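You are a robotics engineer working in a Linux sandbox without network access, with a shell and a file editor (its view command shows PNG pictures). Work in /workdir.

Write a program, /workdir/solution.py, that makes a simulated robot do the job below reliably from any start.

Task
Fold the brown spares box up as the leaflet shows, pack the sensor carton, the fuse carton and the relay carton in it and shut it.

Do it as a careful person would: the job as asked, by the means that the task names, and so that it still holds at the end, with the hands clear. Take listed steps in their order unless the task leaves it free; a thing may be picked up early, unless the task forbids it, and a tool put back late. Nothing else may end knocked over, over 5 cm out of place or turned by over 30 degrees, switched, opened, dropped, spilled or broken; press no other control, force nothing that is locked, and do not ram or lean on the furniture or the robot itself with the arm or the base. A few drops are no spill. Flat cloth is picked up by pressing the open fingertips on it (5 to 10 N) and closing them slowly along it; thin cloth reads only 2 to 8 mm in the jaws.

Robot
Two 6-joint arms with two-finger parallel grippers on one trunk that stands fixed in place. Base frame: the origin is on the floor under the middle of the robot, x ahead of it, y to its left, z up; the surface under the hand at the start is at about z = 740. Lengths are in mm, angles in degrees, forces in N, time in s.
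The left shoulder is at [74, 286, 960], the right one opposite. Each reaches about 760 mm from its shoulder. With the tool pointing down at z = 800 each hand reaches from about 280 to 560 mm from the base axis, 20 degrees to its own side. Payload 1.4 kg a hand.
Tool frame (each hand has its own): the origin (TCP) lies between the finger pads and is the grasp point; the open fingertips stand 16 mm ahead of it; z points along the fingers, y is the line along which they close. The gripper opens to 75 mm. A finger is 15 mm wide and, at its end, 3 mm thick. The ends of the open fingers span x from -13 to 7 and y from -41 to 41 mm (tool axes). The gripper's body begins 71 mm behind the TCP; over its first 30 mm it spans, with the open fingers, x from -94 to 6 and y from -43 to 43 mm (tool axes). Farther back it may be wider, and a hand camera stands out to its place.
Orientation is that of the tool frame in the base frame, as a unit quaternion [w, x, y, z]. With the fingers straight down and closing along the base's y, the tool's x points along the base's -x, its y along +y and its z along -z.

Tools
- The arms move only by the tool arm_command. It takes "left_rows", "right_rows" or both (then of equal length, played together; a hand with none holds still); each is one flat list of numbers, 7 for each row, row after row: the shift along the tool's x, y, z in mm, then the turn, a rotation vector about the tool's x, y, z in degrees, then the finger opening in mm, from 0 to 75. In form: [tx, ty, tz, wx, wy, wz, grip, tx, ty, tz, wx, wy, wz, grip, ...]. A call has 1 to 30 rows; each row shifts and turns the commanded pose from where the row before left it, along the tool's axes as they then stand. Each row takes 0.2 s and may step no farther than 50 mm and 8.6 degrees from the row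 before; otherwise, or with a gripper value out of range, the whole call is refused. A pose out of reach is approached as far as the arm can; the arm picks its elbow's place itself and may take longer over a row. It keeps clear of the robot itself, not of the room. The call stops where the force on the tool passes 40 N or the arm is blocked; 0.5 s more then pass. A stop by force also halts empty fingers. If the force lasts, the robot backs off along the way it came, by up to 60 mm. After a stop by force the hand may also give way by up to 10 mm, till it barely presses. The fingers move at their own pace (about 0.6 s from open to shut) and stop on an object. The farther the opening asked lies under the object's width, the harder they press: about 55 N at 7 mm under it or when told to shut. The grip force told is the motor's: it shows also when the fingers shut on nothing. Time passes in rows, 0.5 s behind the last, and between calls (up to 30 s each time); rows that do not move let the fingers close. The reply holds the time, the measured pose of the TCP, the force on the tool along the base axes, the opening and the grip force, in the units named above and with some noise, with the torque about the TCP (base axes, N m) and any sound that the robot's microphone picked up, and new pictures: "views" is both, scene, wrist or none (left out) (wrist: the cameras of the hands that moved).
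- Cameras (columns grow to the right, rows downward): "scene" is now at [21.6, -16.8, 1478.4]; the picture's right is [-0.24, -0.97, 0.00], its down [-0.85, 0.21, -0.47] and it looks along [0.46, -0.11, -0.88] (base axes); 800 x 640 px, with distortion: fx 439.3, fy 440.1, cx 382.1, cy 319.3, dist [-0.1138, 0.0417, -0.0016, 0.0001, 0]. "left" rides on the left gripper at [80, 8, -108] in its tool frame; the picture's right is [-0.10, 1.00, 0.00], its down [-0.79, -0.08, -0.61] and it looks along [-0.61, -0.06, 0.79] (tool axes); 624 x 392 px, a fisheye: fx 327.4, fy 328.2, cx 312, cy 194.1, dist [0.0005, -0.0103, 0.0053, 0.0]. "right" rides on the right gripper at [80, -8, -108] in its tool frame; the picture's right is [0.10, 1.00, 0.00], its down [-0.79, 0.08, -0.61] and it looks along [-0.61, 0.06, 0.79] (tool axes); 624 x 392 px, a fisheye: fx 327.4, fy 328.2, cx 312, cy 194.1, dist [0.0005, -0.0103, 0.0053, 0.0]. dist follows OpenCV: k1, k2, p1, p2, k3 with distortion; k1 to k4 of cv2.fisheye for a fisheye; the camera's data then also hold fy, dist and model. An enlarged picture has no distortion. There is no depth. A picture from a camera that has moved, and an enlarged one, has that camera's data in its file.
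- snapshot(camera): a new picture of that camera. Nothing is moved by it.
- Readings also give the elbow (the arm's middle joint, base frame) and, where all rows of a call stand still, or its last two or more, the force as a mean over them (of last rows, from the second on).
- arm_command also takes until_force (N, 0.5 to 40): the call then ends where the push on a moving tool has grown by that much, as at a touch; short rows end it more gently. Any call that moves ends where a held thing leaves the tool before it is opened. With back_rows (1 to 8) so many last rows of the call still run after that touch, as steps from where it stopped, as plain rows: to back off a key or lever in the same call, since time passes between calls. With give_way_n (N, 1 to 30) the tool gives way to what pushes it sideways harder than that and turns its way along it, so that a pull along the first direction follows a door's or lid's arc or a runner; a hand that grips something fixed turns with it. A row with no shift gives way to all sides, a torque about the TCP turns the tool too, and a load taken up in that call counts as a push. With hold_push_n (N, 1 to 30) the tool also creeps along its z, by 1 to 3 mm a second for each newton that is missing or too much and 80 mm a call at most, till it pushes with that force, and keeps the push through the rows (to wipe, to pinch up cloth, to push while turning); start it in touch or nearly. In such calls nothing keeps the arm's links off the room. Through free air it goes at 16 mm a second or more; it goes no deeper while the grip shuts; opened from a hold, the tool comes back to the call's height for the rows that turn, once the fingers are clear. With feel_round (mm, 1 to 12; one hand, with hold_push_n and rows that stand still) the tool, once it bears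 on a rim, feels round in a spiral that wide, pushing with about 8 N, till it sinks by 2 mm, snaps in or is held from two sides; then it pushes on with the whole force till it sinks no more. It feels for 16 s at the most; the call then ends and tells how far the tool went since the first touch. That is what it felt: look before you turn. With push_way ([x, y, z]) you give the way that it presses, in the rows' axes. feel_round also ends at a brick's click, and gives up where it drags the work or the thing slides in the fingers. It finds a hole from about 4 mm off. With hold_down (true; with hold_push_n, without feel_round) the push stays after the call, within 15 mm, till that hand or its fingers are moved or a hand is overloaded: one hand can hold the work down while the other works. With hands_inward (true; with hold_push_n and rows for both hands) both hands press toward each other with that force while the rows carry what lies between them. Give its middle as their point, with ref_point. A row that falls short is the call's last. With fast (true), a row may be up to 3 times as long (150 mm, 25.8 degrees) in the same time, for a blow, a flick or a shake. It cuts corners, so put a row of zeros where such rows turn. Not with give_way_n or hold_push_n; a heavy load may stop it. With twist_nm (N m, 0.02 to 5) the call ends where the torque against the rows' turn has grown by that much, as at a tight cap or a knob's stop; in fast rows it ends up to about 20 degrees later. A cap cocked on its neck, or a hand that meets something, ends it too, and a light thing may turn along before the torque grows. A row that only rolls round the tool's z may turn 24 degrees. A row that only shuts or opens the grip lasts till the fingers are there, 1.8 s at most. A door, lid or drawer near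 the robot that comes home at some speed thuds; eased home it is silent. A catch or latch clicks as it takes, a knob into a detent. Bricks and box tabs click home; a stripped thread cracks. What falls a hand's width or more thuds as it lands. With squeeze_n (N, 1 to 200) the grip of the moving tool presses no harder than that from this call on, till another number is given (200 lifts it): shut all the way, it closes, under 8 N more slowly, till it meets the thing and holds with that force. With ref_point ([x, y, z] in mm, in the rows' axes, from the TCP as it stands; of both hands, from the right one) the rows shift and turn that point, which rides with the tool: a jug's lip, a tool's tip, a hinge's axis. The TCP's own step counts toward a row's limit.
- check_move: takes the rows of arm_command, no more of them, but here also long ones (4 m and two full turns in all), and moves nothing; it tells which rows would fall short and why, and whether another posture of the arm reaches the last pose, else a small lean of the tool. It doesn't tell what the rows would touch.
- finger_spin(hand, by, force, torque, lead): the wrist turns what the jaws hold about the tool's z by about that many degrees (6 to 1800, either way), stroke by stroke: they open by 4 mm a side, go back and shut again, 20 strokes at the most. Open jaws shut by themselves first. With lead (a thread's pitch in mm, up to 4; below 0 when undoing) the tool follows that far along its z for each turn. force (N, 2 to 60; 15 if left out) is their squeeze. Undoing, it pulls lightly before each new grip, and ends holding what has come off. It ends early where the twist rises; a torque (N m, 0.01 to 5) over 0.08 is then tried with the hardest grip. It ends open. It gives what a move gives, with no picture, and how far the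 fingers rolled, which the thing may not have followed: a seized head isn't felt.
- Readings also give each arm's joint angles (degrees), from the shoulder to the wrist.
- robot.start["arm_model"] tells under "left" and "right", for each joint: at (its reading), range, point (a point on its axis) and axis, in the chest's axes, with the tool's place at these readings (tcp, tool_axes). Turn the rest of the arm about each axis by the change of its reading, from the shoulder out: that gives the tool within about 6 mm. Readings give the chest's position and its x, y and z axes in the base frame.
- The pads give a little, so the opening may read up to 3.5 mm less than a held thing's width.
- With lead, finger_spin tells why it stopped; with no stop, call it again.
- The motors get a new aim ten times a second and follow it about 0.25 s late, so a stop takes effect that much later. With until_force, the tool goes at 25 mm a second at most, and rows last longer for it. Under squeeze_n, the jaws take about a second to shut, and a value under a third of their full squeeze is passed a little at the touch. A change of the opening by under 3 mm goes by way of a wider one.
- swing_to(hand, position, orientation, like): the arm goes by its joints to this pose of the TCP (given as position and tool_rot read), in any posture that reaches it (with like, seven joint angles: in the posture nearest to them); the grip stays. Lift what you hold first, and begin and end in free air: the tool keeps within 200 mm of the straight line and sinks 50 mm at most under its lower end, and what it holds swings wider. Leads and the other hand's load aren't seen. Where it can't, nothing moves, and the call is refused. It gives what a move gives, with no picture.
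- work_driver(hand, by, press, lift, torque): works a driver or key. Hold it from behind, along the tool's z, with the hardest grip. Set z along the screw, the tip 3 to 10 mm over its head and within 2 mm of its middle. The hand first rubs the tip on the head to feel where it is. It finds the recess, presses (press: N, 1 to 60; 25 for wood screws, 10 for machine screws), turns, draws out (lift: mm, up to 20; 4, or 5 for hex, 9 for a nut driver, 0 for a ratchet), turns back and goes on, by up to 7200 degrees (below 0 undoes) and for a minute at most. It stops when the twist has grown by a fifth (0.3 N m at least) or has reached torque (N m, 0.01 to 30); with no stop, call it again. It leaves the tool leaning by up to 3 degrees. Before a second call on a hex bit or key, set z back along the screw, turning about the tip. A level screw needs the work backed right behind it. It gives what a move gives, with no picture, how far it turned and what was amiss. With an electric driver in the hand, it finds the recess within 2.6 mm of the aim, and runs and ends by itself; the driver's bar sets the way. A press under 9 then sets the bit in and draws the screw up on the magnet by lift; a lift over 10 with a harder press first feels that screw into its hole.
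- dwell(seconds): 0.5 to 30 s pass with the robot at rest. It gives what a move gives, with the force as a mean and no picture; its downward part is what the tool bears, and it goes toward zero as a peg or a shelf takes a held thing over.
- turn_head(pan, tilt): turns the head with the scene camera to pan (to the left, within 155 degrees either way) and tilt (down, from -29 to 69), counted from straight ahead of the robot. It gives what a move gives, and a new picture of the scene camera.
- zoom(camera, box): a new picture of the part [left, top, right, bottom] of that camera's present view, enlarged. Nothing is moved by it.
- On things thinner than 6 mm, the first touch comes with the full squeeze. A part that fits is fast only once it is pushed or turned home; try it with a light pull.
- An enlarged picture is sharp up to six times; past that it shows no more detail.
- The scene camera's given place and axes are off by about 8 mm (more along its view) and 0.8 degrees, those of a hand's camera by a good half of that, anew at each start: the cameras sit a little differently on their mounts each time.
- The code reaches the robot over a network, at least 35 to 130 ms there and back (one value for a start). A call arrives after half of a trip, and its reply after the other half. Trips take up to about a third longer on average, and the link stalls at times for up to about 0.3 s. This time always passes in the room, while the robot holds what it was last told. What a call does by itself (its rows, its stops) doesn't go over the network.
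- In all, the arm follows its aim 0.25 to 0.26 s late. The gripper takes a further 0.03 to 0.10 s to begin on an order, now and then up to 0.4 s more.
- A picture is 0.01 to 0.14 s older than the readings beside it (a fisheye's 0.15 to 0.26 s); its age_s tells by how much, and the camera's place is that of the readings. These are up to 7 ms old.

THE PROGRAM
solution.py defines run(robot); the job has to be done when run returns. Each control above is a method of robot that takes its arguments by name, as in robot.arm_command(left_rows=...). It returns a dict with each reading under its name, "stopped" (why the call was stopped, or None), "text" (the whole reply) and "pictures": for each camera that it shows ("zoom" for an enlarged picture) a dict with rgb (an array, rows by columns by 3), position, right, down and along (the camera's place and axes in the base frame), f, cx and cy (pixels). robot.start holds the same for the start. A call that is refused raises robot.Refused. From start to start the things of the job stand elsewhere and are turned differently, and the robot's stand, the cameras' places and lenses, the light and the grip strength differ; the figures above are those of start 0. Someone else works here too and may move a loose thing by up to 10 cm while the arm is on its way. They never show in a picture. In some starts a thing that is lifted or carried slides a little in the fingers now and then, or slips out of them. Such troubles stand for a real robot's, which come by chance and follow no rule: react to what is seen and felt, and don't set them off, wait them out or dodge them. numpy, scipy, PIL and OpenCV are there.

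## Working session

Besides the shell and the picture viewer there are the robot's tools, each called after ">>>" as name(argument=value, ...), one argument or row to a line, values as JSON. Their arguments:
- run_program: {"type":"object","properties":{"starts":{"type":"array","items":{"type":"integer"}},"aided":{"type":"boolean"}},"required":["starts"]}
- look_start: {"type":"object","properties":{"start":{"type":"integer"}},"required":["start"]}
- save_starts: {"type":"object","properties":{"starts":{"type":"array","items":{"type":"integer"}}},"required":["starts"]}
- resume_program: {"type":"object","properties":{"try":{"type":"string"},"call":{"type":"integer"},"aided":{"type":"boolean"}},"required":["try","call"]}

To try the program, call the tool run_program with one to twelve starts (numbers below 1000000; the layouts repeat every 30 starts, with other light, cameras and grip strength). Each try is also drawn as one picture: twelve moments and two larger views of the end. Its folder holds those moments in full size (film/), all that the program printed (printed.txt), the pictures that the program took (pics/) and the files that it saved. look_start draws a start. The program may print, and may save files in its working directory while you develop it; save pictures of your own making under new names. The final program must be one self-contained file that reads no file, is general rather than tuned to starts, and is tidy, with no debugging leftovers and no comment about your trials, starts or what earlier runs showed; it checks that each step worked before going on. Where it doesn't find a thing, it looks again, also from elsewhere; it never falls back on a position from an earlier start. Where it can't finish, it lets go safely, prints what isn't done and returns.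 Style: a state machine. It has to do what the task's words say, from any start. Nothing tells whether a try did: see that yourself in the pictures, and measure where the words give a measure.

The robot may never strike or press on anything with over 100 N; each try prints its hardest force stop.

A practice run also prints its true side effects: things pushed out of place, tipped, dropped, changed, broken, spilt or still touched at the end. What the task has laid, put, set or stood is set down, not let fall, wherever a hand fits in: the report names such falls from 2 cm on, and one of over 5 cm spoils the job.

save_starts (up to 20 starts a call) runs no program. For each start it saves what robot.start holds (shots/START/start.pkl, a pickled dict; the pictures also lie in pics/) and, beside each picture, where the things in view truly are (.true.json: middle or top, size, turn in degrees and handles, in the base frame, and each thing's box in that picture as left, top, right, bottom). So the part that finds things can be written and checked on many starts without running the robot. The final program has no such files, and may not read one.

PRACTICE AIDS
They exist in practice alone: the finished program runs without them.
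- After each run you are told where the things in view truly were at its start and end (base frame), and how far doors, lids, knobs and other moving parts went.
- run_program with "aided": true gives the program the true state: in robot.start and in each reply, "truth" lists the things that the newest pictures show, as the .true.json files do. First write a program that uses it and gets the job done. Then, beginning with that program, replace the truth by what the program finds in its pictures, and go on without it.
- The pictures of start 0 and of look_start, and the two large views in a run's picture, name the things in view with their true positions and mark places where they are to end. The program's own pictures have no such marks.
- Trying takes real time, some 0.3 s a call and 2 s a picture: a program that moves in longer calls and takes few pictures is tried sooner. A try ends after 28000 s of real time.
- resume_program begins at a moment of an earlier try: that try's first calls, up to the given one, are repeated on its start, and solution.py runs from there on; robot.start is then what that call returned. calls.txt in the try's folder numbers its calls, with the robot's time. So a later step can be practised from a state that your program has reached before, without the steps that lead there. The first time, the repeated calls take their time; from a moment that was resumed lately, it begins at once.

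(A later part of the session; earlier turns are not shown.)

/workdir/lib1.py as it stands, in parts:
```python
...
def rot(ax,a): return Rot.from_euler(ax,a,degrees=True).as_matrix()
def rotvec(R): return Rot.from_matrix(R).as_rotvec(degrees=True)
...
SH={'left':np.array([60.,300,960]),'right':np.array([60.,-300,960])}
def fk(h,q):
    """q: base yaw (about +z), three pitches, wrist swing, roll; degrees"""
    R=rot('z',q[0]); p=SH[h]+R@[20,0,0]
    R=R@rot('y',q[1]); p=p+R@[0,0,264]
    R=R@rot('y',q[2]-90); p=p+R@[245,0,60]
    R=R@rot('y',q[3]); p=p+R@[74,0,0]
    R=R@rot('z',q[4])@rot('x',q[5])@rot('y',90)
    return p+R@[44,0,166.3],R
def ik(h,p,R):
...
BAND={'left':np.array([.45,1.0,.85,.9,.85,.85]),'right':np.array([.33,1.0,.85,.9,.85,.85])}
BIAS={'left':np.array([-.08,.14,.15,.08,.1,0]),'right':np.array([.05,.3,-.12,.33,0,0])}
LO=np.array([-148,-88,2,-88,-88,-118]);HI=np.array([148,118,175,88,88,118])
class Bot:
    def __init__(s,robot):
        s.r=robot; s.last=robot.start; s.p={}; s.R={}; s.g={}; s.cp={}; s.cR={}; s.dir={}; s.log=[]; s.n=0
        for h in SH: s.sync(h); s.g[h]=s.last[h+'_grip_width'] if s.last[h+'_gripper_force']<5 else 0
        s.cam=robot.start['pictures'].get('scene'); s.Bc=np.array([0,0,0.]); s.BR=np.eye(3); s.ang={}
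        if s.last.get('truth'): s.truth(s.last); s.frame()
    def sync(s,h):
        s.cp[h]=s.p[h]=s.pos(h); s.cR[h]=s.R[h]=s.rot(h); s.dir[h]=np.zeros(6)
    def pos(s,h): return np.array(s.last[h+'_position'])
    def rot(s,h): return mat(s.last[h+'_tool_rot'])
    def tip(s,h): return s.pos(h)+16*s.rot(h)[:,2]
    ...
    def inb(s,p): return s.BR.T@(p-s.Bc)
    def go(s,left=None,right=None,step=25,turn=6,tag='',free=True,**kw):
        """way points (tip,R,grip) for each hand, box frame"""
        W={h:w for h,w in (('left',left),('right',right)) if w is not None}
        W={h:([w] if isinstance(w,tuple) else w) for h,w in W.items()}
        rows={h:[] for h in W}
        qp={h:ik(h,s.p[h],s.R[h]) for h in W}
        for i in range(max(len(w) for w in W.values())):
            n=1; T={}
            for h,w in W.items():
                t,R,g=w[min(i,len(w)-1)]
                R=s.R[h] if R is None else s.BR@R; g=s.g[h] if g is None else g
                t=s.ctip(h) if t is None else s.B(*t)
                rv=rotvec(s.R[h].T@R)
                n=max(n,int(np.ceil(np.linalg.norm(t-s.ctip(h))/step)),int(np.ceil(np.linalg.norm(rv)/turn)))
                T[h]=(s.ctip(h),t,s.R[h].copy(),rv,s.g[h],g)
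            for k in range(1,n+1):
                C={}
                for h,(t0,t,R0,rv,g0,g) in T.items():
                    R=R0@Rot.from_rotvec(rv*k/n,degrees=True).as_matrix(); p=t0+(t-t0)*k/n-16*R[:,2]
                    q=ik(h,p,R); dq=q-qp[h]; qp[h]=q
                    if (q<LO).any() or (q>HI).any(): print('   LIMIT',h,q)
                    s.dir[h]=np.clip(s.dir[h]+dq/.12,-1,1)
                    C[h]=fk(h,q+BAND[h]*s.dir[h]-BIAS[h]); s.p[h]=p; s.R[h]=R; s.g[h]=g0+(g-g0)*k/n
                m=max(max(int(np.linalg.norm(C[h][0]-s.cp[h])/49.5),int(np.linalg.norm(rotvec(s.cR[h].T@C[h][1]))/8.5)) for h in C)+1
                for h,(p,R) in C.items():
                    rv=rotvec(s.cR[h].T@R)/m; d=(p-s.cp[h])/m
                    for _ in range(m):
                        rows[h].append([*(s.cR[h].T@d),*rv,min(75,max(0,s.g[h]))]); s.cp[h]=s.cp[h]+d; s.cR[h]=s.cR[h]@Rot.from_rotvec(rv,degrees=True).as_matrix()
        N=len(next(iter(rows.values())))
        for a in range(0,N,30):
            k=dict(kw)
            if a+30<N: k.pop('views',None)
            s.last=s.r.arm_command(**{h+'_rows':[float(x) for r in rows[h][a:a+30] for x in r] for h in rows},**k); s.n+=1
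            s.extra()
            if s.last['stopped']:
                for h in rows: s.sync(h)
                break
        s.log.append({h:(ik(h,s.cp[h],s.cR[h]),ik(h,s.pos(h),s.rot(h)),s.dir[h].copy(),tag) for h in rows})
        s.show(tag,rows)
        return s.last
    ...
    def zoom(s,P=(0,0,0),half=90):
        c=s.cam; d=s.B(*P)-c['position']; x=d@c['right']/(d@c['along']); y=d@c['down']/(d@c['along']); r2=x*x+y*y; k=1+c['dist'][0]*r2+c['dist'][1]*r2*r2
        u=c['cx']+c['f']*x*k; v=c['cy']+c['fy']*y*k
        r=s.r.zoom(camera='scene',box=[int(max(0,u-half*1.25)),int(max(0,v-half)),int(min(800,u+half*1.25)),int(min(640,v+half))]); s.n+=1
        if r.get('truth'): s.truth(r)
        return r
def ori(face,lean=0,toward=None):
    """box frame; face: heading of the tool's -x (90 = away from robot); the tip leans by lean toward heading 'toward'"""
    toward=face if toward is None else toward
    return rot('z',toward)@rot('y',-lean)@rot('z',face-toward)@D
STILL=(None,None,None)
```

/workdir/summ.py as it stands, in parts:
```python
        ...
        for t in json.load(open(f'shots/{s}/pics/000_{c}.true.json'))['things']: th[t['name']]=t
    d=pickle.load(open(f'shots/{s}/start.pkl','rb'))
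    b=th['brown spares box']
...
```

View /workdir/pics/a.png

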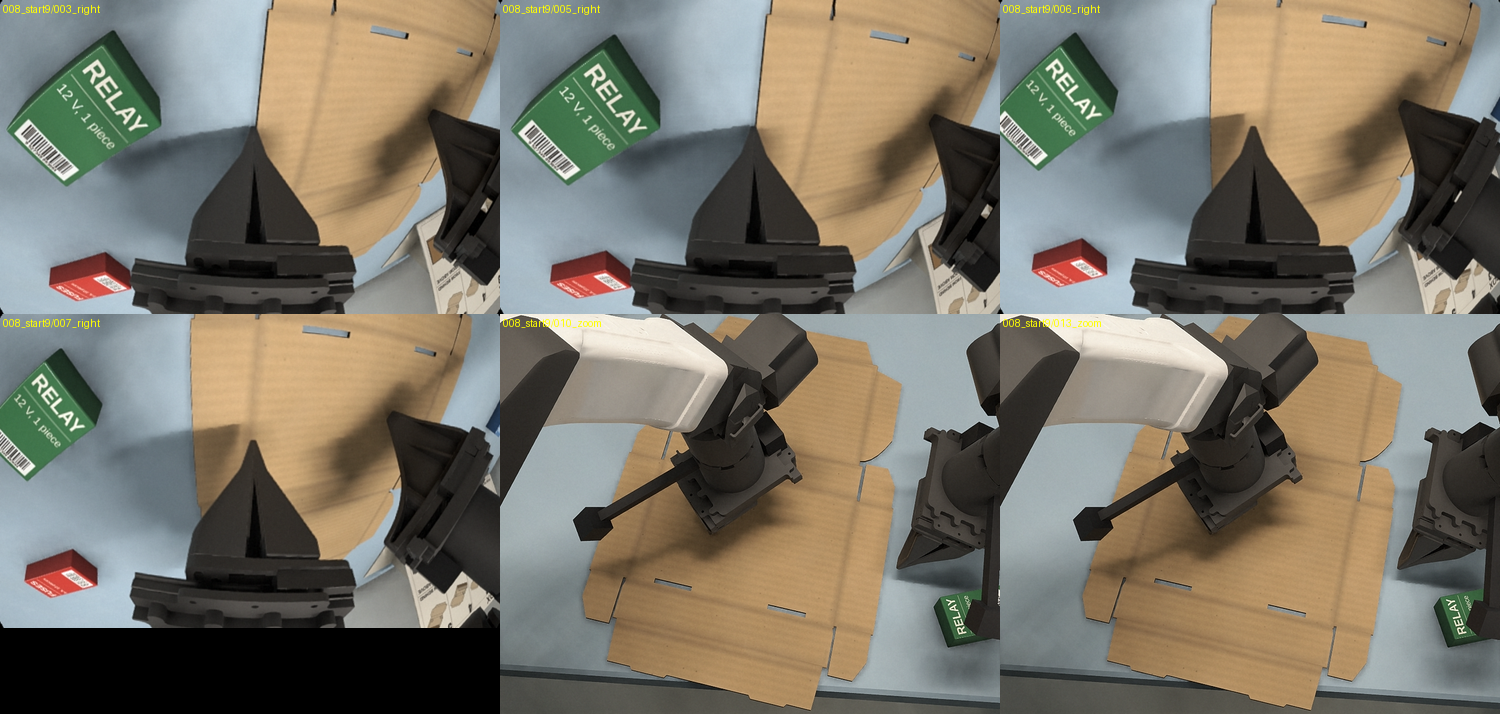

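```bash
cd /workdir; cat > e3.py <<'E'
def run(robot):
    b=Bot(robot); out=[]
    b.go(left=([-50,0,40],ori(45,15),0),right=([155,10,40],ori(90,20,180),0),tag=None)
    b.go(left=([-50,0,-25],None,0),tag='hold',step=10)
    for lean,g,push in [(20,30,14),(45,30,14),(5,30,14),(20,30,28),(45,30,25),(20,0,30),(50,0,25)]:
        print('==',lean,g,push)
        R=ori(90,lean,180); o=R[:,1]*g/2
        b.go(right=[(o+[150,10,20],R,g),(o+[150,10,-2],R,g),(o+[140-push,10,-1],R,g)],tag='in',step=7)
        b.go(right=(o+[140-push,10,9],R,g),tag='arc',step=3,views='wrist')
        b.go(right=(o+[140-push,10,14],R,g),tag='arc',step=3,views='wrist')
        b.go(right=(o+[155,10,14],R,g),tag=None,step=10)
    b.zoom()
E
cat lib1.py e3.py > solution.py
```

```text
(no output)
```

>>> run_program(
  starts=[9],
  aided=true,
)

```text
start 9: the program ran to its end; ended at 56 s after 31 calls; force stops 0; side effects: spares box is still touched; picture: runs/009_start9/film.png
truly, at the start (base frame, mm): brown spares box middle [382.0, -9.0, 741.0], turned -100.0 degrees; sensor carton middle [440.0, 360.0, 752.0], turned -113.0 degrees; brown spares box inside top [383.0, -9.0, 743.0], turned -100.0 degrees; fuse carton middle [457.0, -315.0, 750.0], turned -175.0 degrees; relay carton middle [311.0, -227.0, 753.0], turned 16.0 degrees; brown spares box left front ear middle [312.0, 126.0, 741.0], turned to 0.0 degrees (shut 90.0, open 0.0); brown spares box front wall middle [292.0, 7.0, 741.0], turned to -0.0 degrees (shut 90.0, open 0.0); brown spares box left side middle [403.0, 110.0, 741.0], turned to 0.0 degrees (shut 90.0, open 0.0); brown spares box wall top middle [270.0, 11.0, 741.0], turned to -0.0 degrees (shut 90.0, open 0.0); brown spares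 box inner wall middle [249.0, 15.0, 741.0], turned to -0.0 degrees (shut 90.0, open 0.0); brown spares box left back ear middle [491.0, 94.0, 741.0], turned to 0.0 degrees (shut 90.0, open 0.0); brown spares box back wall middle [471.0, -24.0, 741.0], turned to -0.0 degrees (shut 90.0, open 0.0); brown spares box right front ear middle [271.0, -111.0, 741.0], turned to 0.0 degrees (shut 90.0, open 0.0); brown spares box right side middle [361.0, -127.0, 741.0], turned to 0.0 degrees (shut 90.0, open 0.0); brown spares box right back ear middle [449.0, -143.0, 741.0], turned to 0.0 degrees (shut 90.0, open 0.0); brown spares box left lid wing middle [577.0, 70.0, 741.0], turned to 0.0 degrees (shut 90.0, open 0.0)
truly, at the end (base frame, mm): brown spares box middle [386.0, -4.0, 741.0], turned -99.0 degrees; sensor carton middle [440.0, 360.0, 752.0], turned -113.0 degrees; brown spares box inside top [388.0, -4.0, 743.0], turned -99.0 degrees; fuse carton middle [457.0, -315.0, 750.0], turned -175.0 degrees; relay carton middle [311.0, -227.0, 753.0], turned 16.0 degrees; brown spares box right side middle [367.0, -123.0, 742.0], turned to 1.2 degrees (shut 90.0, open 0.0); brown spares box left side middle [406.0, 115.0, 742.0], turned to 0.3 degrees (shut 90.0, open 0.0); brown spares box right back ear middle [455.0, -137.0, 742.0], turned to 0.3 degrees (shut 90.0, open 0.0); brown spares box left front ear middle [316.0, 130.0, 742.0], turned to 0.0 degrees (shut 90.0, open 0.0); brown spares box front wall middle [297.0, 11.0, 742.0], turned to 0.1 degrees (shut 90.0, open 0.0); brown spares box left back ear middle [495.0, 100.0, 742.0], turned to 0.3 degrees (shut 90.0, open 0.0); brown spares box right front ear middle [276.0, -108.0, 742.0], turned to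 0.0 degrees (shut 90.0, open 0.0); brown spares box back wall middle [476.0, -19.0, 741.0], turned to 0.1 degrees (shut 90.0, open 0.0); brown spares box wall top middle [275.0, 15.0, 742.0], turned to -0.0 degrees (shut 90.0, open 0.0); brown spares box inner wall middle [253.0, 18.0, 742.0], turned to -0.0 degrees (shut 90.0, open 0.0); brown spares box right lid wing middle [544.0, -143.0, 742.0], turned to -0.0 degrees (shut 90.0, open 0.0)
truly, parts that move: brown spares box left front ear turns from 90 (shut) to 0 (open) degrees: 0 at the start, 0 to 0 on the way, 0 at the end; brown spares box front wall turns from 90 (shut) to 0 (open) degrees: -0 at the start, -0 to 0.1 on the way, 0.1 at the end; brown spares box left side turns from 90 (shut) to 0 (open) degrees: 0 at the start, 0 to 0.3 on the way, 0.3 at the end; brown spares box wall top turns from 90 (shut) to 0 (open) degrees: -0 at the start, -0 to -0 on the way, -0 at the end; brown spares box inner wall turns from 90 (shut) to 0 (open) degrees: -0 at the start, -0 to -0 on the way, -0 at the end; brown spares box left back ear turns from 90 (shut) to 0 (open) degrees: 0 at the start, 0 to 0.3 on the way, 0.3 at the end; brown spares box back wall turns from 90 (shut) to 0 (open) degrees: -0 at the start, -0 to 0.1 on the way, 0.1 at the end; brown spares box right front ear turns from 90 (shut) to 0 (open) degrees: 0 at the start, 0 to 0 on the way, 0 at the end
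.6] err [12.2 -1.2 -7.5] F [ 2.6 -0.5 -2.4] g 29.9
       box [382.0, -9.0, 741.0] -100.0 tilt 0
5 arc    t10.1 r tip [115.9  12.6  17.7] err [ 4.   2.6 -1.5] F [ 0.9  1.4 -2.7] g 29.6
       box [382.0, -9.0, 741.0] -100.0 tilt 0
== 45 30 14
7 in     t14.6 r tip [125.9  12.5  10.4] err [10.5  2.5  0.8] F [ 8.9 -3.5  7.7] g 29.9
8 arc    t16.0 r tip [125.6  13.2  11.9] err [10.2  3.2 -7.7] F [ 3.4  2.6 -1.6] g 29.9
       box [382.0, -9.0, 741.0] -100.0 tilt 0
9 arc    t17.0 r tip [118.3  12.7  20.8] err [ 2.9  2.7 -3.8] F [ 0.2  1.1 -2.6] g 29.6
       box [382.0, -9.0, 741.0] -100.0 tilt 0
== 5 30 14
11 in     t21.8 r tip [124.2  10.6   2. ] err [13.1  0.6  1.7] F [ 6.7 -3.5  3.1] g 29.8
12 arc    t23.2 r tip [115.9   9.6   8.8] err [ 4.8 -0.4 -1.5] F [ 0.6  1.9 -2.2] g 29.6
       box [382.0, -9.0, 741.0] -100.0 tilt 0
13 arc    t24.2 r tip [114.3  11.3  12.3] err [ 3.3  1.3 -3. ] F [ 1.1  0.5 -3. ] g 29.6
       box [382.0, -9.0, 741.0] -100.0 tilt 0
== 20 30 28
15 in     t28.6 r tip [123.3   9.7   4. ] err [25.3 -0.3 -0.2] F [ 9.5 -3.6  6.4] g 30.2
16 arc    t30.1 r tip [123.2  10.2   4.4] err [25.3  0.2 -9.7] F [ 5.9  0.3 -3.3] g 30.2
       box [382.0, -9.0, 741.0] -100.0 tilt 0
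17 arc    t31.1 r tip [123.1   7.7   7.4] err [ 25.2  -2.3 -11.7] F [ 4.7  0.3 -2.5] g 30.2
       RS=2 box [382.0, -9.0, 741.0] -100.0 tilt 0
== 45 30 25
19 in     t36.3 r tip [123.7  14.6  10.6] err [19.3  4.6  0.9] F [16.7 -1.  12.2] g 29.9
20 arc    t37.7 r tip [119.5  16.3  10.7] err [15.1  6.3 -8.9] F [ 7.3  2.3 -2.3] g 30.2
       box [386.0, -4.0, 741.0] -99.0 tilt 0
21 arc    t38.7 r tip [109.2  10.9  19.6] err [ 4.8  0.9 -5. ] F [-0.6  2.  -1.9] g 29.6
       box [386.0, -4.0, 741.0] -99.0 tilt 0
== 20 0 30
23 in     t43.8 r tip [133.8  12.2  -0.4] err [23.8  2.2  0.6] F [ 9.2 -3.6  6.8] g 0.0
24 arc    t45.2 r tip [133.8  12.5   0. ] err [23.8  2.5 -9. ] F [ 6.5  0.8 -2.9] g 0.0
       box [386.0, -4.0, 741.0] -99.0 tilt 0
25 arc    t46.3 r tip [121.3   7.6   8.7] err [11.3 -2.4 -5.3] F [ 0.3  0.2 -2.3] g 0.0
       box [386.0, -4.0, 741.0] -99.0 tilt 0
== 50 0 25
27 in     t51.7 r tip [131.8   9.7  -0.3] err [16.8 -0.3  0.7] F [15.8 -2.   9.4] g 0.0
28 arc    t53.2 r tip [131.8   9.7   0.1] err [16.8 -0.3 -8.9] F [ 8.9  2.7 -1.9] g 0.0
       box [386.0, -4.0, 741.0] -99.0 tilt 0
29 arc    t54.2 r tip [132.    9.7   0.3] err [ 17.   -0.3 -13.7] F [ 7.   4.  -4.3] g 0.0
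       box [386.0, -4.0, 741.0] -99.0 tilt 0
       RS=1 box [386.0, -4.0, 741.0] -99.0 tilt 0
```

```bash
cd /workdir; cat > e3.py <<'E'
def run(robot):
    b=Bot(robot); out=[]
    b.go(left=([-50,0,40],ori(45,15),0),right=([155,10,40],ori(90,20,180),0),tag=None)
    b.go(left=([-50,0,-35],None,0),tag='hold',step=10)
    for lean,g,push in [(20,30,32),(50,0,25)]:
        print('==',lean,g,push)
        R=ori(90,lean,180); o=R[:,1]*g/2
        b.go(right=[(o+[150,10,20],R,g),(o+[150,10,-2],R,g),(o+[135,10,-1],R,g),(o+[140-push,10,6],R,g)],tag='in',step=7)
        for z in (14,19,24,29,34,40):
            b.go(right=(o+[140-push-(z-14)*.3,10,z],R,g),tag='arc',step=3,views='wrist')
        b.go(right=(o+[155,10,30],R,g),tag=None,step=10)
        b.zoom()
        if b.ang['RS']>5: break
E
cat lib1.py e3.py > solution.py
```

```text
(no output)
```

>>> run_program(
  starts=[9],
  aided=true,
)

```text
start 9: the program ran to its end; ended at 29 s after 20 calls; force stops 0; side effects: spares box is still touched; picture: runs/010_start9/film.png
truly, at the start (base frame, mm): brown spares box middle [382.0, -9.0, 741.0], turned -100.0 degrees; sensor carton middle [440.0, 360.0, 752.0], turned -113.0 degrees; brown spares box inside top [383.0, -9.0, 743.0], turned -100.0 degrees; fuse carton middle [457.0, -315.0, 750.0], turned -175.0 degrees; relay carton middle [311.0, -227.0, 753.0], turned 16.0 degrees; brown spares box left front ear middle [312.0, 126.0, 741.0], turned to 0.0 degrees (shut 90.0, open 0.0); brown spares box front wall middle [292.0, 7.0, 741.0], turned to -0.0 degrees (shut 90.0, open 0.0); brown spares box left side middle [403.0, 110.0, 741.0], turned to 0.0 degrees (shut 90.0, open 0.0); brown spares box wall top middle [270.0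, 11.0, 741.0], turned to -0.0 degrees (shut 90.0, open 0.0); brown spares box inner wall middle [249.0, 15.0, 741.0], turned to -0.0 degrees (shut 90.0, open 0.0); brown spares box left back ear middle [491.0, 94.0, 741.0], turned to 0.0 degrees (shut 90.0, open 0.0); brown spares box back wall middle [471.0, -24.0, 741.0], turned to -0.0 degrees (shut 90.0, open 0.0); brown spares box right front ear middle [271.0, -111.0, 741.0], turned to 0.0 degrees (shut 90.0, open 0.0); brown spares box right side middle [361.0, -127.0, 741.0], turned to 0.0 degrees (shut 90.0, open 0.0); brown spares box right back ear middle [449.0, -143.0, 741.0], turned to 0.0 degrees (shut 90.0, open 0.0); brown spares box left lid wing middle [577.0, 70.0, 741.0], turned to 0.0 degrees (shut 90.0, open 0.0)
truly, at the end (base frame, mm): brown spares box middle [382.0, -9.0, 741.0], turned -100.0 degrees; sensor carton middle [440.0, 360.0, 752.0], turned -113.0 degrees; brown spares box inside top [384.0, -9.0, 743.0], turned -100.0 degrees; fuse carton middle [457.0, -315.0, 750.0], turned -175.0 degrees; relay carton middle [311.0, -227.0, 753.0], turned 16.0 degrees; brown spares box left side middle [403.0, 110.0, 741.0], turned to 0.1 degrees (shut 90.0, open 0.0); brown spares box right side middle [361.0, -127.0, 741.0], turned to 0.0 degrees (shut 90.0, open 0.0); brown spares box right back ear middle [450.0, -143.0, 742.0], turned to 0.1 degrees (shut 90.0, open 0.0); brown spares box left front ear middle [313.0, 126.0, 742.0], turned to 0.0 degrees (shut 90.0, open 0.0); brown spares box front wall middle [293.0, 7.0, 742.0], turned to 0.0 degrees (shut 90.0, open 0.0); brown spares box left back ear middle [492.0, 94.0, 741.0], turned to 0.1 degrees (shut 90.0, open 0.0);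 brown spares box back wall middle [472.0, -24.0, 741.0], turned to 0.1 degrees (shut 90.0, open 0.0); brown spares box right front ear middle [271.0, -111.0, 742.0], turned to 0.0 degrees (shut 90.0, open 0.0); brown spares box wall top middle [271.0, 11.0, 742.0], turned to -0.0 degrees (shut 90.0, open 0.0); brown spares box inner wall middle [249.0, 15.0, 742.0], turned to -0.0 degrees (shut 90.0, open 0.0); brown spares box right lid wing middle [539.0, -149.0, 742.0], turned to -0.0 degrees (shut 90.0, open 0.0)
truly, parts that move: brown spares box left front ear turns from 90 (shut) to 0 (open) degrees: 0 at the start, 0 to 0 on the way, 0 at the end; brown spares box front wall turns from 90 (shut) to 0 (open) degrees: -0 at the start, -0 to -0 on the way, 0 at the end; brown spares box left side turns from 90 (shut) to 0 (open) degrees: 0 at the start, 0 to 0.1 on the way, 0.1 at the end; brown spares box wall top turns from 90 (shut) to 0 (open) degrees: -0 at the start, -0 to -0 on the way, -0 at the end; brown spares box inner wall turns from 90 (shut) to 0 (open) degrees: -0 at the start, -0 to -0 on the way, -0 at the end; brown spares box left back ear turns from 90 (shut) to 0 (open) degrees: 0 at the start, 0 to 0.1 on the way, 0.1 at the end; brown spares box back wall turns from 90 (shut) to 0 (open) degrees: -0 at the start, -0 to 0.1 on the way, 0.1 at the end; brown spares box right front ear turns from 90 (shut) to 0 (open) degrees: 0 at the start, 0 to 0 on the way, 0 at the end
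       box [382.0, -9.0, 741.0] -100.0 tilt 0
2 hold   t4.8 l tip [-48.7  -1.    4.3] err [ 1.3 -1.  39.3] F [-3.9 -4.8 24.5] g 0.0
== 20 30 32
3 in     t8.5 r tip [122.7  10.3   4.1] err [28.8  0.3 -7. ] F [10.5 -3.5  2.3] g 30.2
4 arc    t9.7 r tip [122.6  10.9   5.4] err [ 28.7   0.9 -13.8] F [ 6.3  1.5 -4.7] g 30.2
       RS=1 box [382.0, -9.0, 741.0] -100.0 tilt 0
5 arc    t10.7 r tip [98.6  7.7 21.6] err [ 6.2 -2.3 -2.5] F [ 1.4  0.8 -1.8] g 29.6
       box [382.0, -9.0, 741.0] -100.0 tilt 0
6 arc    t11.7 r tip [95.8 10.2 25.3] err [ 4.9  0.2 -3.8] F [ 0.7  0.1 -3.5] g 29.6
       box [382.0, -9.0, 741.0] -100.0 tilt 0
7 arc    t12.8 r tip [93.6 12.4 30.3] err [ 4.2  2.4 -3.8] F [ 1.1  0.5 -2.9] g 29.6
       box [382.0, -9.0, 741.0] -100.0 tilt 0
8 arc    t13.8 r tip [91.9 11.7 35.1] err [ 4.   1.7 -4.1] F [ 1.4 -1.2 -2.6] g 29.6
       box [382.0, -9.0, 741.0] -100.0 tilt 0
9 arc    t15.0 r tip [89.8 12.4 41.1] err [ 3.7  2.4 -4.1] F [ 1.2  0.1 -4. ] g 29.6
       box [382.0, -9.0, 741.0] -100.0 tilt 0
       box [382.0, -9.0, 741.0] -100.0 tilt 0
== 50 0 25
12 in     t20.9 r tip [136.5  12.3   0.7] err [21.5  2.3 -5.3] F [14.1  1.6  2.9] g 0.0
13 arc    t22.1 r tip [136.6  12.3   1.1] err [ 21.6   2.3 -12.9] F [10.5  2.9 -1. ] g 0.0
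       box [382.0, -9.0, 741.0] -100.0 tilt 0
14 arc    t23.1 r tip [136.6  12.3   1.4] err [ 23.1   2.3 -17.6] F [ 9.8  3.5 -4. ] g 0.0
       box [382.0, -9.0, 741.0] -100.0 tilt 0
15 arc    t24.2 r tip [136.3  12.1   3.5] err [ 24.3   2.1 -20.5] F [ 8.8  4.7 -4.5] g 0.0
       RS=3 box [382.0, -9.0, 741.0] -100.0 tilt 0
16 arc    t25.2 r tip [136.   12.3   6.7] err [ 25.5   2.3 -22.3] F [ 9.2  5.1 -5. ] g 0.0
       RS=8 box [382.0, -9.0, 741.0] -100.0 tilt 0
17 arc    t26.2 r tip [114.4   2.7  25.4] err [ 5.4 -7.3 -8.6] F [-0.4  0.7 -1.8] g 0.0
       box [382.0, -9.0, 741.0] -100.0 tilt 0
18 arc    t27.4 r tip [111.9   5.4  32.3] err [ 4.7 -4.6 -7.7] F [ 1.4 -0.1 -3.4] g 0.0
       box [382.0, -9.0, 741.0] -100.0 tilt 0
       box [382.0, -9.0, 741.0] -100.0 tilt 0
```

```bash
cd /workdir; python3 - <<'E'
s=open('/workdir/lib1.py').read()
s=s.replace("class Bot:",'''def jac(h,q,ahead=0):
    p,R=fk(h,q); J=np.zeros((6,6))
    for j in range(6):
        p1,R1=fk(h,q+np.eye(6)[j]*.01); J[:3,j]=(p1-p+ahead*(R1-R)[:,2])/1000/np.radians(.01); J[3:,j]=rotvec(R1@R.T)/.01
    return J
class Bot:''')
open('/workdir/lib1.py','w').write(s)
E
cat > t.py <<'E'
from lib1 import *
for st in (9,24):
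  L=pickle.load(open(f'runs/006_start{st}/log.pkl','rb'))
  for h in SH:
    A=[];y=[]
    for l in L:
        c,m,_,F=l[h]; Ji=np.linalg.inv(jac(h,m)).T
        A.append((Ji*np.radians(m-c))[:3]); y+=list(F)
    A=np.vstack(A); k=np.linalg.lstsq(A,y,rcond=None)[0]; print(st,h,k,np.std(A@k-y))
E
python3 t.py
```

```text
9 left [33.9 31.7 37.   0.1  5.3  2.3] 0.6564727056088878
9 right [35.4 23.7 29.4 -1.8  4.8  0.5] 1.0015325753642628
24 left [33.1 36.4 27.1 -0.6 -0.   2.8] 0.6539959394081306
24 right [20.7 30.  26.6 -1.7 15.2  1.4] 1.024978950063968
```

```bash
cd /workdir; cat > t.py <<'E'
from lib1 import *
np.set_printoptions(precision=2)
BR=rot('z',-100); Bc=np.array([382,-9,740])
for h,t,R in (('left',[-50,0,4],ori(45,15)),('right',[136,10,1],ori(90,50,180)),('right',[123,10,4],ori(90,20,180))):
    R=BR@R; q=ik(h,Bc+BR@t-16*R[:,2],R); J=BR.T@jac(h,q,16)[:3]
    print(q);print(J)
    for K in ([80,80,80,10,10,10],[80,80,80,40,10,10],[80,80,80,40,40,15]):
        print((J@np.diag(1/np.array(K))@J.T*1000).ravel())
E
python3 t.py
```

```text
[-37.96  42.09  98.95  24.6   -4.35  16.49]
[[-0.37 -0.1  -0.19 -0.12 -0.16 -0.03]
 [ 0.2  -0.19 -0.36 -0.23  0.09  0.03]
 [-0.   -0.4  -0.22 -0.02 -0.    0.  ]]
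[6.49 1.5  1.35 1.5  8.68 2.48 1.35 2.48 2.68]
[ 5.38 -0.59  1.14 -0.59  4.75  2.09  1.14  2.09  2.64]
[3.4  0.49 1.12 0.49 4.16 2.1  1.12 2.1  2.64]
[  1.78  42.16 125.04  -0.87  48.58  17.97]
[[-0.28  0.04  0.08  0.04 -0.1  -0.03]
 [-0.21 -0.21 -0.41 -0.19 -0.06  0.  ]
 [ 0.   -0.29 -0.12 -0.    0.14  0.03]]
[ 2.32  0.02 -1.82  0.02  6.91  0.63 -1.82  0.63  3.36]
[ 2.21  0.55 -1.81  0.55  4.34  0.59 -1.81  0.59  3.36]
[ 1.42  0.13 -0.71  0.13  4.1   1.19 -0.71  1.19  1.82]
[ 16.11  35.83 115.32  19.74  17.89  27.55]
[[-0.28  0.1   0.19  0.11 -0.14 -0.04]
 [-0.22 -0.19 -0.39 -0.22 -0.08  0.  ]
 [ 0.   -0.32 -0.17  0.    0.07  0.02]]
[ 4.94 -1.52 -1.93 -1.52  8.46  0.97 -1.93  0.97  2.26]
[ 4.08  0.25 -1.93  0.25  4.85  0.98 -1.93  0.98  2.26]
[ 2.45 -0.67 -1.1  -0.67  4.32  1.45 -1.1   1.45  1.84]
```

```bash
cd /workdir; python3 - <<'E'
s=open('/workdir/lib1.py').read()
s=s.replace("s.dir[h].copy(),tag)","s.dir[h].copy(),tag,s.last[h+'_force']+s.last[h+'_torque'])")
s=s.replace("t,R,g=w[min(i,len(w)-1)]","t,R,g,*F=w[min(i,len(w)-1)]; F=s.BR@F[0] if F else (s.F[h] if t is None else np.zeros(3))")
s=s.replace("rv,s.g[h],g)\n","rv,s.g[h],g,s.F[h],F); n=max(n,int(np.ceil(np.linalg.norm(F-s.F[h])/8)))\n")
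s=s.replace("(t0,t,R0,rv,g0,g) in","(t0,t,R0,rv,g0,g,F0,F) in")
s=s.replace("C[h]=fk(h,q+BAND[h]*s.dir[h]-BIAS[h]);","s.F[h]=F0+(F-F0)*k/n; e=np.degrees(jac(h,q,16)[:3].T@s.F[h]/KP) if s.F[h].any() else 0\n                    C[h]=fk(h,q+e+BAND[h]*s.dir[h]-BIAS[h]);")
s=s.replace("s.log=[];","s.log=[]; s.F={};").replace("s.dir[h]=np.zeros(6)","s.dir[h]=np.zeros(6); s.F[h]=np.zeros(3)")
s=s.replace("LO=np","KP=np.array([90,90,90,25,25,10])\nLO=np")
open('/workdir/lib1.py','w').write(s)
E
cat > e3.py <<'E'
def run(robot):
    b=Bot(robot); out=[]
    b.go(left=([-50,0,40],ori(45,15),0),right=([155,10,40],ori(90,20,180),0),tag=None)
    for F in ([0,0,-10],[0,0,-25],[8,0,-25],[-8,0,-25],[0,8,-25],[0,-8,-25],[5,0,-25]):
        b.go(left=([-50,0,4],None,0,F),tag='hold',step=10)
    for lean,g,push in [(45,0,16),(45,0,24)]:
        print('==',lean,g,push)
        R=ori(90,lean,180); o=R[:,1]*g/2
        b.go(right=[(o+[150,10,20],R,g),(o+[150,10,-2],R,g),(o+[135,10,-1],R,g,[-push,0,-1])],tag='in',step=7)
        P=b.inb(b.tip('right'))
        def w(a):
            c,s=np.cos(np.radians(a)),np.sin(np.radians(a))
            return (P+[38*(c-1),0,38*s],R,g,[-push*c-2*s,0,-push*s+2*c])
        for a in (10,20,30,40,50):
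            b.go(right=[w(a-5),w(a)],tag='arc',step=4,views='wrist')
        b.go(right=(o+[155,10,30],R,g),tag=None,step=10)
        b.zoom()
        if b.ang['RS']>5: break
    pickle.dump(b.log,open('log.pkl','wb'))
E
cat lib1.py e3.py > solution.py
```

```text
(no output)
```

>>> run_program(
  starts=[9],
  aided=true,
)

```text
start 9: the program ran to its end; ended at 33 s after 24 calls; force stops 0; side effects: spares box is still touched; picture: runs/011_start9/film.png
truly, at the start (base frame, mm): brown spares box middle [382.0, -9.0, 741.0], turned -100.0 degrees; sensor carton middle [440.0, 360.0, 752.0], turned -113.0 degrees; brown spares box inside top [383.0, -9.0, 743.0], turned -100.0 degrees; fuse carton middle [457.0, -315.0, 750.0], turned -175.0 degrees; relay carton middle [311.0, -227.0, 753.0], turned 16.0 degrees; brown spares box left front ear middle [312.0, 126.0, 741.0], turned to 0.0 degrees (shut 90.0, open 0.0); brown spares box front wall middle [292.0, 7.0, 741.0], turned to -0.0 degrees (shut 90.0, open 0.0); brown spares box left side middle [403.0, 110.0, 741.0], turned to 0.0 degrees (shut 90.0, open 0.0); brown spares box wall top middle [270.0, 11.0, 741.0], turned to -0.0 degrees (shut 90.0, open 0.0); brown spares box inner wall middle [249.0, 15.0, 741.0], turned to -0.0 degrees (shut 90.0, open 0.0); brown spares box left back ear middle [491.0, 94.0, 741.0], turned to 0.0 degrees (shut 90.0, open 0.0); brown spares box back wall middle [471.0, -24.0, 741.0], turned to -0.0 degrees (shut 90.0, open 0.0); brown spares box right front ear middle [271.0, -111.0, 741.0], turned to 0.0 degrees (shut 90.0, open 0.0); brown spares box right side middle [361.0, -127.0, 741.0], turned to 0.0 degrees (shut 90.0,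 open 0.0); brown spares box right back ear middle [449.0, -143.0, 741.0], turned to 0.0 degrees (shut 90.0, open 0.0); brown spares box left lid wing middle [577.0, 70.0, 741.0], turned to 0.0 degrees (shut 90.0, open 0.0)
truly, at the end (base frame, mm): brown spares box middle [382.0, -8.0, 741.0], turned -100.0 degrees; sensor carton middle [440.0, 360.0, 752.0], turned -113.0 degrees; brown spares box inside top [384.0, -8.0, 743.0], turned -100.0 degrees; fuse carton middle [457.0, -315.0, 750.0], turned -175.0 degrees; relay carton middle [311.0, -227.0, 753.0], turned 16.0 degrees; brown spares box right side middle [361.0, -127.0, 741.0], turned to 0.0 degrees (shut 90.0, open 0.0); brown spares box left side middle [403.0, 111.0, 741.0], turned to 0.1 degrees (shut 90.0, open 0.0); brown spares box left front ear middle [312.0, 126.0, 742.0], turned to 0.0 degrees (shut 90.0, open 0.0); brown spares box front wall middle [293.0, 8.0, 742.0], turned to 0.0 degrees (shut 90.0, open 0.0); brown spares box right front ear middle [271.0, -111.0, 742.0], turned to 0.0 degrees (shut 90.0, open 0.0); brown spares box right back ear middle [450.0, -142.0, 742.0], turned to 0.1 degrees (shut 90.0, open 0.0); brown spares box left back ear middle [491.0, 95.0, 742.0], turned to 0.1 degrees (shut 90.0, open 0.0); brown spares box wall top middle [271.0, 11.0, 742.0], turned to -0.0 degrees (shut 90.0, open 0.0); brown spares box back wall middle [472.0, -23.0, 741.0], turned to 0.1 degrees (shut 90.0, open 0.0); brown spares box inner wall middle [249.0, 15.0, 742.0], turned to -0.0 degrees (shut 90.0, open 0.0); brown spares box right lid wing middle [539.0, -148.0, 742.0], turned to -0.0 degrees (shut 90.0, open 0.0)
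truly, parts that move: brown spares box left front ear turns from 90 (shut) to 0 (open) degrees: 0 at the start, 0 to 0 on the way, 0 at the end; brown spares box front wall turns from 90 (shut) to 0 (open) degrees: -0 at the start, -0 to -0 on the way, 0 at the end; brown spares box left side turns from 90 (shut) to 0 (open) degrees: 0 at the start, 0 to 0.1 on the way, 0.1 at the end; brown spares box wall top turns from 90 (shut) to 0 (open) degrees: -0 at the start, -0 to -0 on the way, -0 at the end; brown spares box inner wall turns from 90 (shut) to 0 (open) degrees: -0 at the start, -0 to -0 on the way, -0 at the end; brown spares box left back ear turns from 90 (shut) to 0 (open) degrees: 0 at the start, 0 to 0.1 on the way, 0.1 at the end; brown spares box back wall turns from 90 (shut) to 0 (open) degrees: -0 at the start, -0 to 0.1 on the way, 0.1 at the end; brown spares box right front ear turns from 90 (shut) to 0 (open) degrees: 0 at the start, 0 to 0 on the way, 0 at the end
       box [382.0, -9.0, 741.0] -100.0 tilt 0
2 hold   t4.0 l tip [-55.7 -13.1   5. ] err [ -5.7 -13.1   1. ] F [-0.6  0.6 13.6] g 0.0
3 hold   t5.0 l tip [-56.8 -16.5   1.7] err [ -6.8 -16.5  -2.3] F [-1.1 -0.1 26.9] g 0.0
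4 hold   t5.8 l tip [-53.6 -15.    3.1] err [ -3.6 -15.   -0.9] F [-7.4 -1.1 26.2] g 0.0
5 hold   t6.8 l tip [-60.5 -16.2   0.6] err [-10.5 -16.2  -3.4] F [ 6.   0.  27.3] g 0.0
6 hold   t7.8 l tip [-58.9 -12.1   3. ] err [ -8.9 -12.1  -1. ] F [-2.  -5.6 24.5] g 0.0
7 hold   t8.8 l tip [-55.5 -19.8  -1.5] err [ -5.5 -19.8  -5.5] F [-0.4  7.2 29.1] g 0.0
8 hold   t9.9 l tip [-54.2 -15.1   2.9] err [ -4.2 -15.1  -1.1] F [-6.6 -1.8 27.2] g 0.0
== 45 0 16
9 in     t13.0 r tip [110.9  11.5   9.9] err [-24.1   1.5  10.9] F [ 0.  -1.9  1.1] g 0.0
10 arc    t15.4 r tip [83.1 13.7 32.7] err [-27.2   2.2  16.2] F [ 1.3  0.1 -2.7] g 0.0
       box [382.0, -9.0, 741.0] -100.0 tilt 0
11 arc    t16.4 r tip [83.3 14.  35.9] err [-25.4   2.5  13. ] F [ 0.6  0.7 -2.5] g 0.0
       box [382.0, -9.0, 741.0] -100.0 tilt 0
12 arc    t17.5 r tip [84.4 10.1 33.9] err [-21.5  -1.4   5. ] F [ 0.2  1.3 -3.3] g 0.0
       box [382.0, -9.0, 741.0] -100.0 tilt 0
13 arc    t18.5 r tip [86.5  6.7 31.4] err [-15.6  -4.8  -3. ] F [ 0.7  0.6 -2.6] g 0.0
       box [382.0, -9.0, 741.0] -100.0 tilt 0
14 arc    t19.5 r tip [86.8  7.1 30.2] err [-10.6  -4.3  -8.8] F [-1.5  3.5 -3.3] g 0.0
       box [382.0, -9.0, 741.0] -100.0 tilt 0
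       box [382.0, -9.0, 741.0] -100.0 tilt 0
== 45 0 24
17 in     t24.1 r tip [114.1   8.5   9.2] err [-20.9  -1.5  10.2] F [ 2.  -2.6  1.1] g 0.0
18 arc    t26.3 r tip [75.7  5.5 37.6] err [-37.8  -3.1  21.8] F [-0.   1.2 -3.5] g 0.0
       box [382.0, -8.0, 741.0] -100.0 tilt 0
19 arc    t27.7 r tip [77.9  5.5 36.8] err [-33.8  -3.   14.6] F [ 0.5 -0.  -2.5] g 0.0
       box [382.0, -8.0, 741.0] -100.0 tilt 0
20 arc    t28.7 r tip [80.7  3.9 33.1] err [-28.2  -4.6   4.9] F [ 0.3  1.3 -3.4] g 0.0
       box [382.0, -8.0, 741.0] -100.0 tilt 0
21 arc    t29.7 r tip [83.4  2.6 29.6] err [-21.8  -5.9  -4. ] F [-0.9  2.6 -3.2] g 0.0
       box [382.0, -8.0, 741.0] -100.0 tilt 0
22 arc    t30.8 r tip [86.8  0.2 24.8] err [-13.7  -8.4 -13.5] F [-0.1  3.3 -2.8] g 0.0
       box [382.0, -8.0, 741.0] -100.0 tilt 0
       box [382.0, -8.0, 741.0] -100.0 tilt 0
```

```bash
cd /workdir; cat > t.py <<'E'
from lib1 import *
import glob
np.set_printoptions(precision=2)
L=pickle.load(open(sorted(glob.glob('runs/*'))[-1]+'/log.pkl','rb'))
for h in SH:
    E=[];T=[]
    for l in L:
        if h in l:
            c,m,_,_,W=l[h]; E.append(np.radians(m-c)); T.append(jac(h,m).T@W)
    E=np.array(E);T=np.array(T)
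    for j in range(6):
        k=np.polyfit(E[:,j],T[:,j],1); print(h,j,k,np.std(np.polyval(k,E[:,j])-T[:,j]).round(2),np.ptp(T[:,j]).round(2))
E
python3 t.py
```

```text
left 0 [81.6  -0.02] 0.19 4.4
left 1 [81.98  0.61] 0.58 11.4
left 2 [98.65  1.11] 0.37 7.57
left 3 [20.79 -0.75] 0.3 2.96
left 4 [16.84  0.01] 0.17 1.81
left 5 [8.5  0.07] 0.09 0.58
right 0 [ 7.21 -0.16] 0.3 1.23
right 1 [20.47  0.15] 0.22 1.08
right 2 [47.76 -0.09] 0.34 2.15
right 3 [10.52 -0.05] 0.24 1.32
right 4 [-8.75 -0.28] 0.14 0.78
right 5 [-0.37 -0.11] 0.09 0.28
```

```bash
cd /workdir; sed -i 's/KP=np.array(.*/KP=np.array([85,85,90,25,22,10])/' lib1.py; cat > e3.py <<'E'
def run(robot):
    b=Bot(robot); out=[]
    b.go(left=([-50,0,40],ori(45,15),0),right=([155,10,40],ori(90,20,180),0),tag=None)
    b.go(left=[([-50,0,2],None,0),([-50,0,2],None,0,[3,0,-25])],tag='hold',step=10)
    for lean,g,push in [(40,0,16),(40,0,24)]:
        print('==',lean,g,push)
        R=ori(90,lean,180); o=R[:,1]*g/2
        b.go(right=[(o+[150,10,20],R,g),(o+[150,10,-2],R,g),(o+[131,10,-2],R,g),STILL,(o+[135,10,-2],R,g,[-push/2,0,-1]),(o+[135,10,-2],R,g,[-push,0,-2])],tag='in',step=7)
        P=b.inb(b.tip('right'))
        def w(a):
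            c,s=np.cos(np.radians(a)),np.sin(np.radians(a))
            return (P+[38*(c-1),0,38*s],R,g,[-push*c-1*s,0,-push*s+1*c])
        for a in (10,20,30,40,50):
            b.go(right=[w(a-5),w(a)],tag='arc',step=4,views='wrist')
        b.go(right=(o+[155,10,30],R,g),tag=None,step=10)
        b.zoom()
        if b.ang['RS']>5: break
    pickle.dump(b.log,open('log.pkl','wb'))
E
cat lib1.py e3.py > solution.py
```

```text
(no output)
```

>>> run_program(
  starts=[9],
  aided=true,
)

```text
start 9: the program ran to its end; ended at 26 s after 18 calls; force stops 1, the hardest at 40 N; side effects: spares box is still touched; picture: runs/012_start9/film.png
truly, at the start (base frame, mm): brown spares box middle [382.0, -9.0, 741.0], turned -100.0 degrees; sensor carton middle [440.0, 360.0, 752.0], turned -113.0 degrees; brown spares box inside top [383.0, -9.0, 743.0], turned -100.0 degrees; fuse carton middle [457.0, -315.0, 750.0], turned -175.0 degrees; relay carton middle [311.0, -227.0, 753.0], turned 16.0 degrees; brown spares box left front ear middle [312.0, 126.0, 741.0], turned to 0.0 degrees (shut 90.0, open 0.0); brown spares box front wall middle [292.0, 7.0, 741.0], turned to -0.0 degrees (shut 90.0, open 0.0); brown spares box left side middle [403.0, 110.0, 741.0], turned to 0.0 degrees (shut 90.0, open 0.0); brown spares box wall top middle [270.0, 11.0, 741.0], turned to -0.0 degrees (shut 90.0, open 0.0); brown spares box inner wall middle [249.0, 15.0, 741.0], turned to -0.0 degrees (shut 90.0, open 0.0); brown spares box left back ear middle [491.0, 94.0, 741.0], turned to 0.0 degrees (shut 90.0, open 0.0); brown spares box back wall middle [471.0, -24.0, 741.0], turned to -0.0 degrees (shut 90.0, open 0.0); brown spares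 box right front ear middle [271.0, -111.0, 741.0], turned to 0.0 degrees (shut 90.0, open 0.0); brown spares box right side middle [361.0, -127.0, 741.0], turned to 0.0 degrees (shut 90.0, open 0.0); brown spares box right back ear middle [449.0, -143.0, 741.0], turned to 0.0 degrees (shut 90.0, open 0.0); brown spares box left lid wing middle [577.0, 70.0, 741.0], turned to 0.0 degrees (shut 90.0, open 0.0)
truly, at the end (base frame, mm): brown spares box middle [382.0, -9.0, 741.0], turned -100.0 degrees; sensor carton middle [440.0, 360.0, 752.0], turned -113.0 degrees; brown spares box inside top [383.0, -9.0, 743.0], turned -100.0 degrees; fuse carton middle [457.0, -315.0, 750.0], turned -175.0 degrees; relay carton middle [311.0, -227.0, 753.0], turned 16.0 degrees; brown spares box left side middle [403.0, 110.0, 742.0], turned to 0.1 degrees (shut 90.0, open 0.0); brown spares box right side middle [361.0, -127.0, 742.0], turned to 0.3 degrees (shut 90.0, open 0.0); brown spares box right back ear middle [449.0, -143.0, 742.0], turned to 0.1 degrees (shut 90.0, open 0.0); brown spares box left front ear middle [312.0, 126.0, 742.0], turned to 0.0 degrees (shut 90.0, open 0.0); brown spares box front wall middle [292.0, 7.0, 742.0], turned to 0.0 degrees (shut 90.0, open 0.0); brown spares box left back ear middle [491.0, 94.0, 742.0], turned to 0.1 degrees (shut 90.0, open 0.0); brown spares box back wall middle [471.0, -24.0, 742.0], turned to 0.0 degrees (shut 90.0, open 0.0); brown spares box right front ear middle [271.0, -111.0, 742.0], turned to -0.0 degrees (shut 90.0, open 0.0); brown spares box wall top middle [270.0, 11.0, 742.0], turned to -0.0 degrees (shut 90.0, open 0.0); brown spares box inner wall middle [249.0, 15.0, 742.0], turned to -0.0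 degrees (shut 90.0, open 0.0); brown spares box right lid wing middle [538.0, -149.0, 742.0], turned to -0.0 degrees (shut 90.0, open 0.0)
truly, parts that move: brown spares box left front ear turns from 90 (shut) to 0 (open) degrees: 0 at the start, 0 to 0 on the way, 0 at the end; brown spares box front wall turns from 90 (shut) to 0 (open) degrees: -0 at the start, -0 to -0 on the way, 0 at the end; brown spares box left side turns from 90 (shut) to 0 (open) degrees: 0 at the start, 0 to 0.1 on the way, 0.1 at the end; brown spares box wall top turns from 90 (shut) to 0 (open) degrees: -0 at the start, -0 to -0 on the way, -0 at the end; brown spares box inner wall turns from 90 (shut) to 0 (open) degrees: -0 at the start, -0 to -0 on the way, -0 at the end; brown spares box left back ear turns from 90 (shut) to 0 (open) degrees: 0 at the start, 0 to 0.1 on the way, 0.1 at the end; brown spares box back wall turns from 90 (shut) to 0 (open) degrees: -0 at the start, -0 to 0.1 on the way, 0 at the end; brown spares box right front ear turns from 90 (shut) to 0 (open) degrees: 0 at the start, 0 to 0 on the way, -0 at the end
       box [382.0, -9.0, 741.0] -100.0 tilt 0
2 hold   t4.8 l tip [-48.9  -5.4   2.3] err [ 1.1 -5.4  0.3] F [-2.6  1.9 27. ] g 0.0
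== 40 0 16
3 in     t8.7 r tip [136.8  10.5   0.2] err [1.8 0.5 2.2] F [12.8 -1.5  2.7] g 0.0
4 arc    t9.9 r tip [112.1   2.8  18.6] err [-24.   -7.7  11.8] F [-0.  -0.5 -1.3] g 0.0
       box [382.0, -9.0, 741.0] -100.0 tilt 0
5 arc    t10.9 r tip [109.2   4.8  22.5] err [-25.2  -5.7   9.2] F [ 1.2  0.2 -3.3] g 0.0
       box [382.0, -9.0, 741.0] -100.0 tilt 0
6 arc    t11.9 r tip [109.6   6.1  23. ] err [-22.1  -4.4   3.8] F [ 0.4  1.  -3.7] g 0.0
       box [382.0, -9.0, 741.0] -100.0 tilt 0
7 arc    t13.0 r tip [111.7   5.6  20.7] err [-16.1  -4.9  -3.9] F [ 0.4  2.2 -3. ] g 0.0
       box [382.0, -9.0, 741.0] -100.0 tilt 0
8 arc    t14.0 r tip [113.4   3.8  19.1] err [ -9.8  -6.7 -10.2] F [ 0.8  1.1 -2.6] g 0.0
       box [382.0, -9.0, 741.0] -100.0 tilt 0
       box [382.0, -9.0, 741.0] -100.0 tilt 0
== 40 0 24
   ! stopped in row 10 (right hand): the force on the tool passed its limit at 40 N (the readings are from after the stop); the commanded pose is now the measured one
11 in     t18.1 r tip [141.2  11.8  -0.4] err [0. 0. 0.] F [-1. -1. -1.] g 0.0
12 arc    t19.7 r tip [104.6   4.5  27.5] err [-35.9  -7.4  21.3] F [ 0.  -0.1 -2.6] g 0.0
       box [382.0, -9.0, 741.0] -100.0 tilt 0
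13 arc    t20.8 r tip [102.9   2.1  27.5] err [-36.   -9.7  14.9] F [ 0.4  0.4 -3.5] g 0.0
       box [382.0, -9.0, 741.0] -100.0 tilt 0
14 arc    t21.9 r tip [107.8   3.8  24.1] err [-28.3  -8.    5.5] F [ 1.1  0.7 -2.8] g 0.0
       box [382.0, -9.0, 741.0] -100.0 tilt 0
15 arc    t22.9 r tip [112.9   1.2  18.8] err [-19.3 -10.6  -5.3] F [ 0.2  1.1 -2.6] g 0.0
       box [382.0, -9.0, 741.0] -100.0 tilt 0
16 arc    t24.0 r tip [116.2   1.6  14.2] err [-11.3 -10.2 -14.5] F [-0.1  3.7 -3.5] g 0.0
       box [382.0, -9.0, 741.0] -100.0 tilt 0
       box [382.0, -9.0, 741.0] -100.0 tilt 0
```

```bash
cd /workdir; cat > cam.py <<'E'
import numpy as np,cv2
def project(c,P):
    d=np.asarray(P,float)-c['position']; X,Y,Z=d@c['right'],d@c['down'],d@c['along']
    m=c.get('model'); k=c.get('dist')
    if m=='fisheye':
        r=np.hypot(X,Y)+1e-9; t=np.arctan2(r,Z); t2=t*t; s=t*(1+t2*(k[0]+t2*(k[1]+t2*(k[2]+t2*k[3]))))/r; x,y=X*s,Y*s
    else:
        x,y=X/Z,Y/Z
        if m:
            r2=x*x+y*y; s=1+r2*(k[0]+r2*(k[1]+r2*k[4])); x,y=x*s+2*k[2]*x*y+k[3]*(r2+2*x*x),y*s+k[2]*(r2+2*y*y)+2*k[3]*x*y
    return np.stack([c['cx']+c['f']*x,c['cy']+c.get('fy',c['f'])*y],-1)
E
cat > t.py <<'E'
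from cam import *
import pickle
T=[]
for s in range(30):
    c=pickle.load(open(f'shots/{s}/start.pkl','rb'))['pictures']['scene']
    S=4
    Y,X=np.meshgrid(np.arange(760,-760,-S),np.arange(1100,0,-S))
    uv=project(c,np.stack([X,Y,0*X+741],-1)).astype('f4')
    im=cv2.remap(c['rgb'],uv[...,0],uv[...,1],cv2.INTER_AREA)
    for x in range(100,1100,100):
        for y in range(-700,800,100): cv2.circle(im,((760-y)//S,(1100-x)//S),2 if x==500 or y==0 else 1,(255,255,0),-1)
    cv2.putText(im,str(s),(5,20),0,.7,(255,255,0),2); T.append(im)
cv2.imwrite('pics/a.png',np.vstack([np.hstack(T[i:i+5]) for i in range(0,30,5)])[...,::-1])
E
python3 t.py
```

```text
(no output)
```

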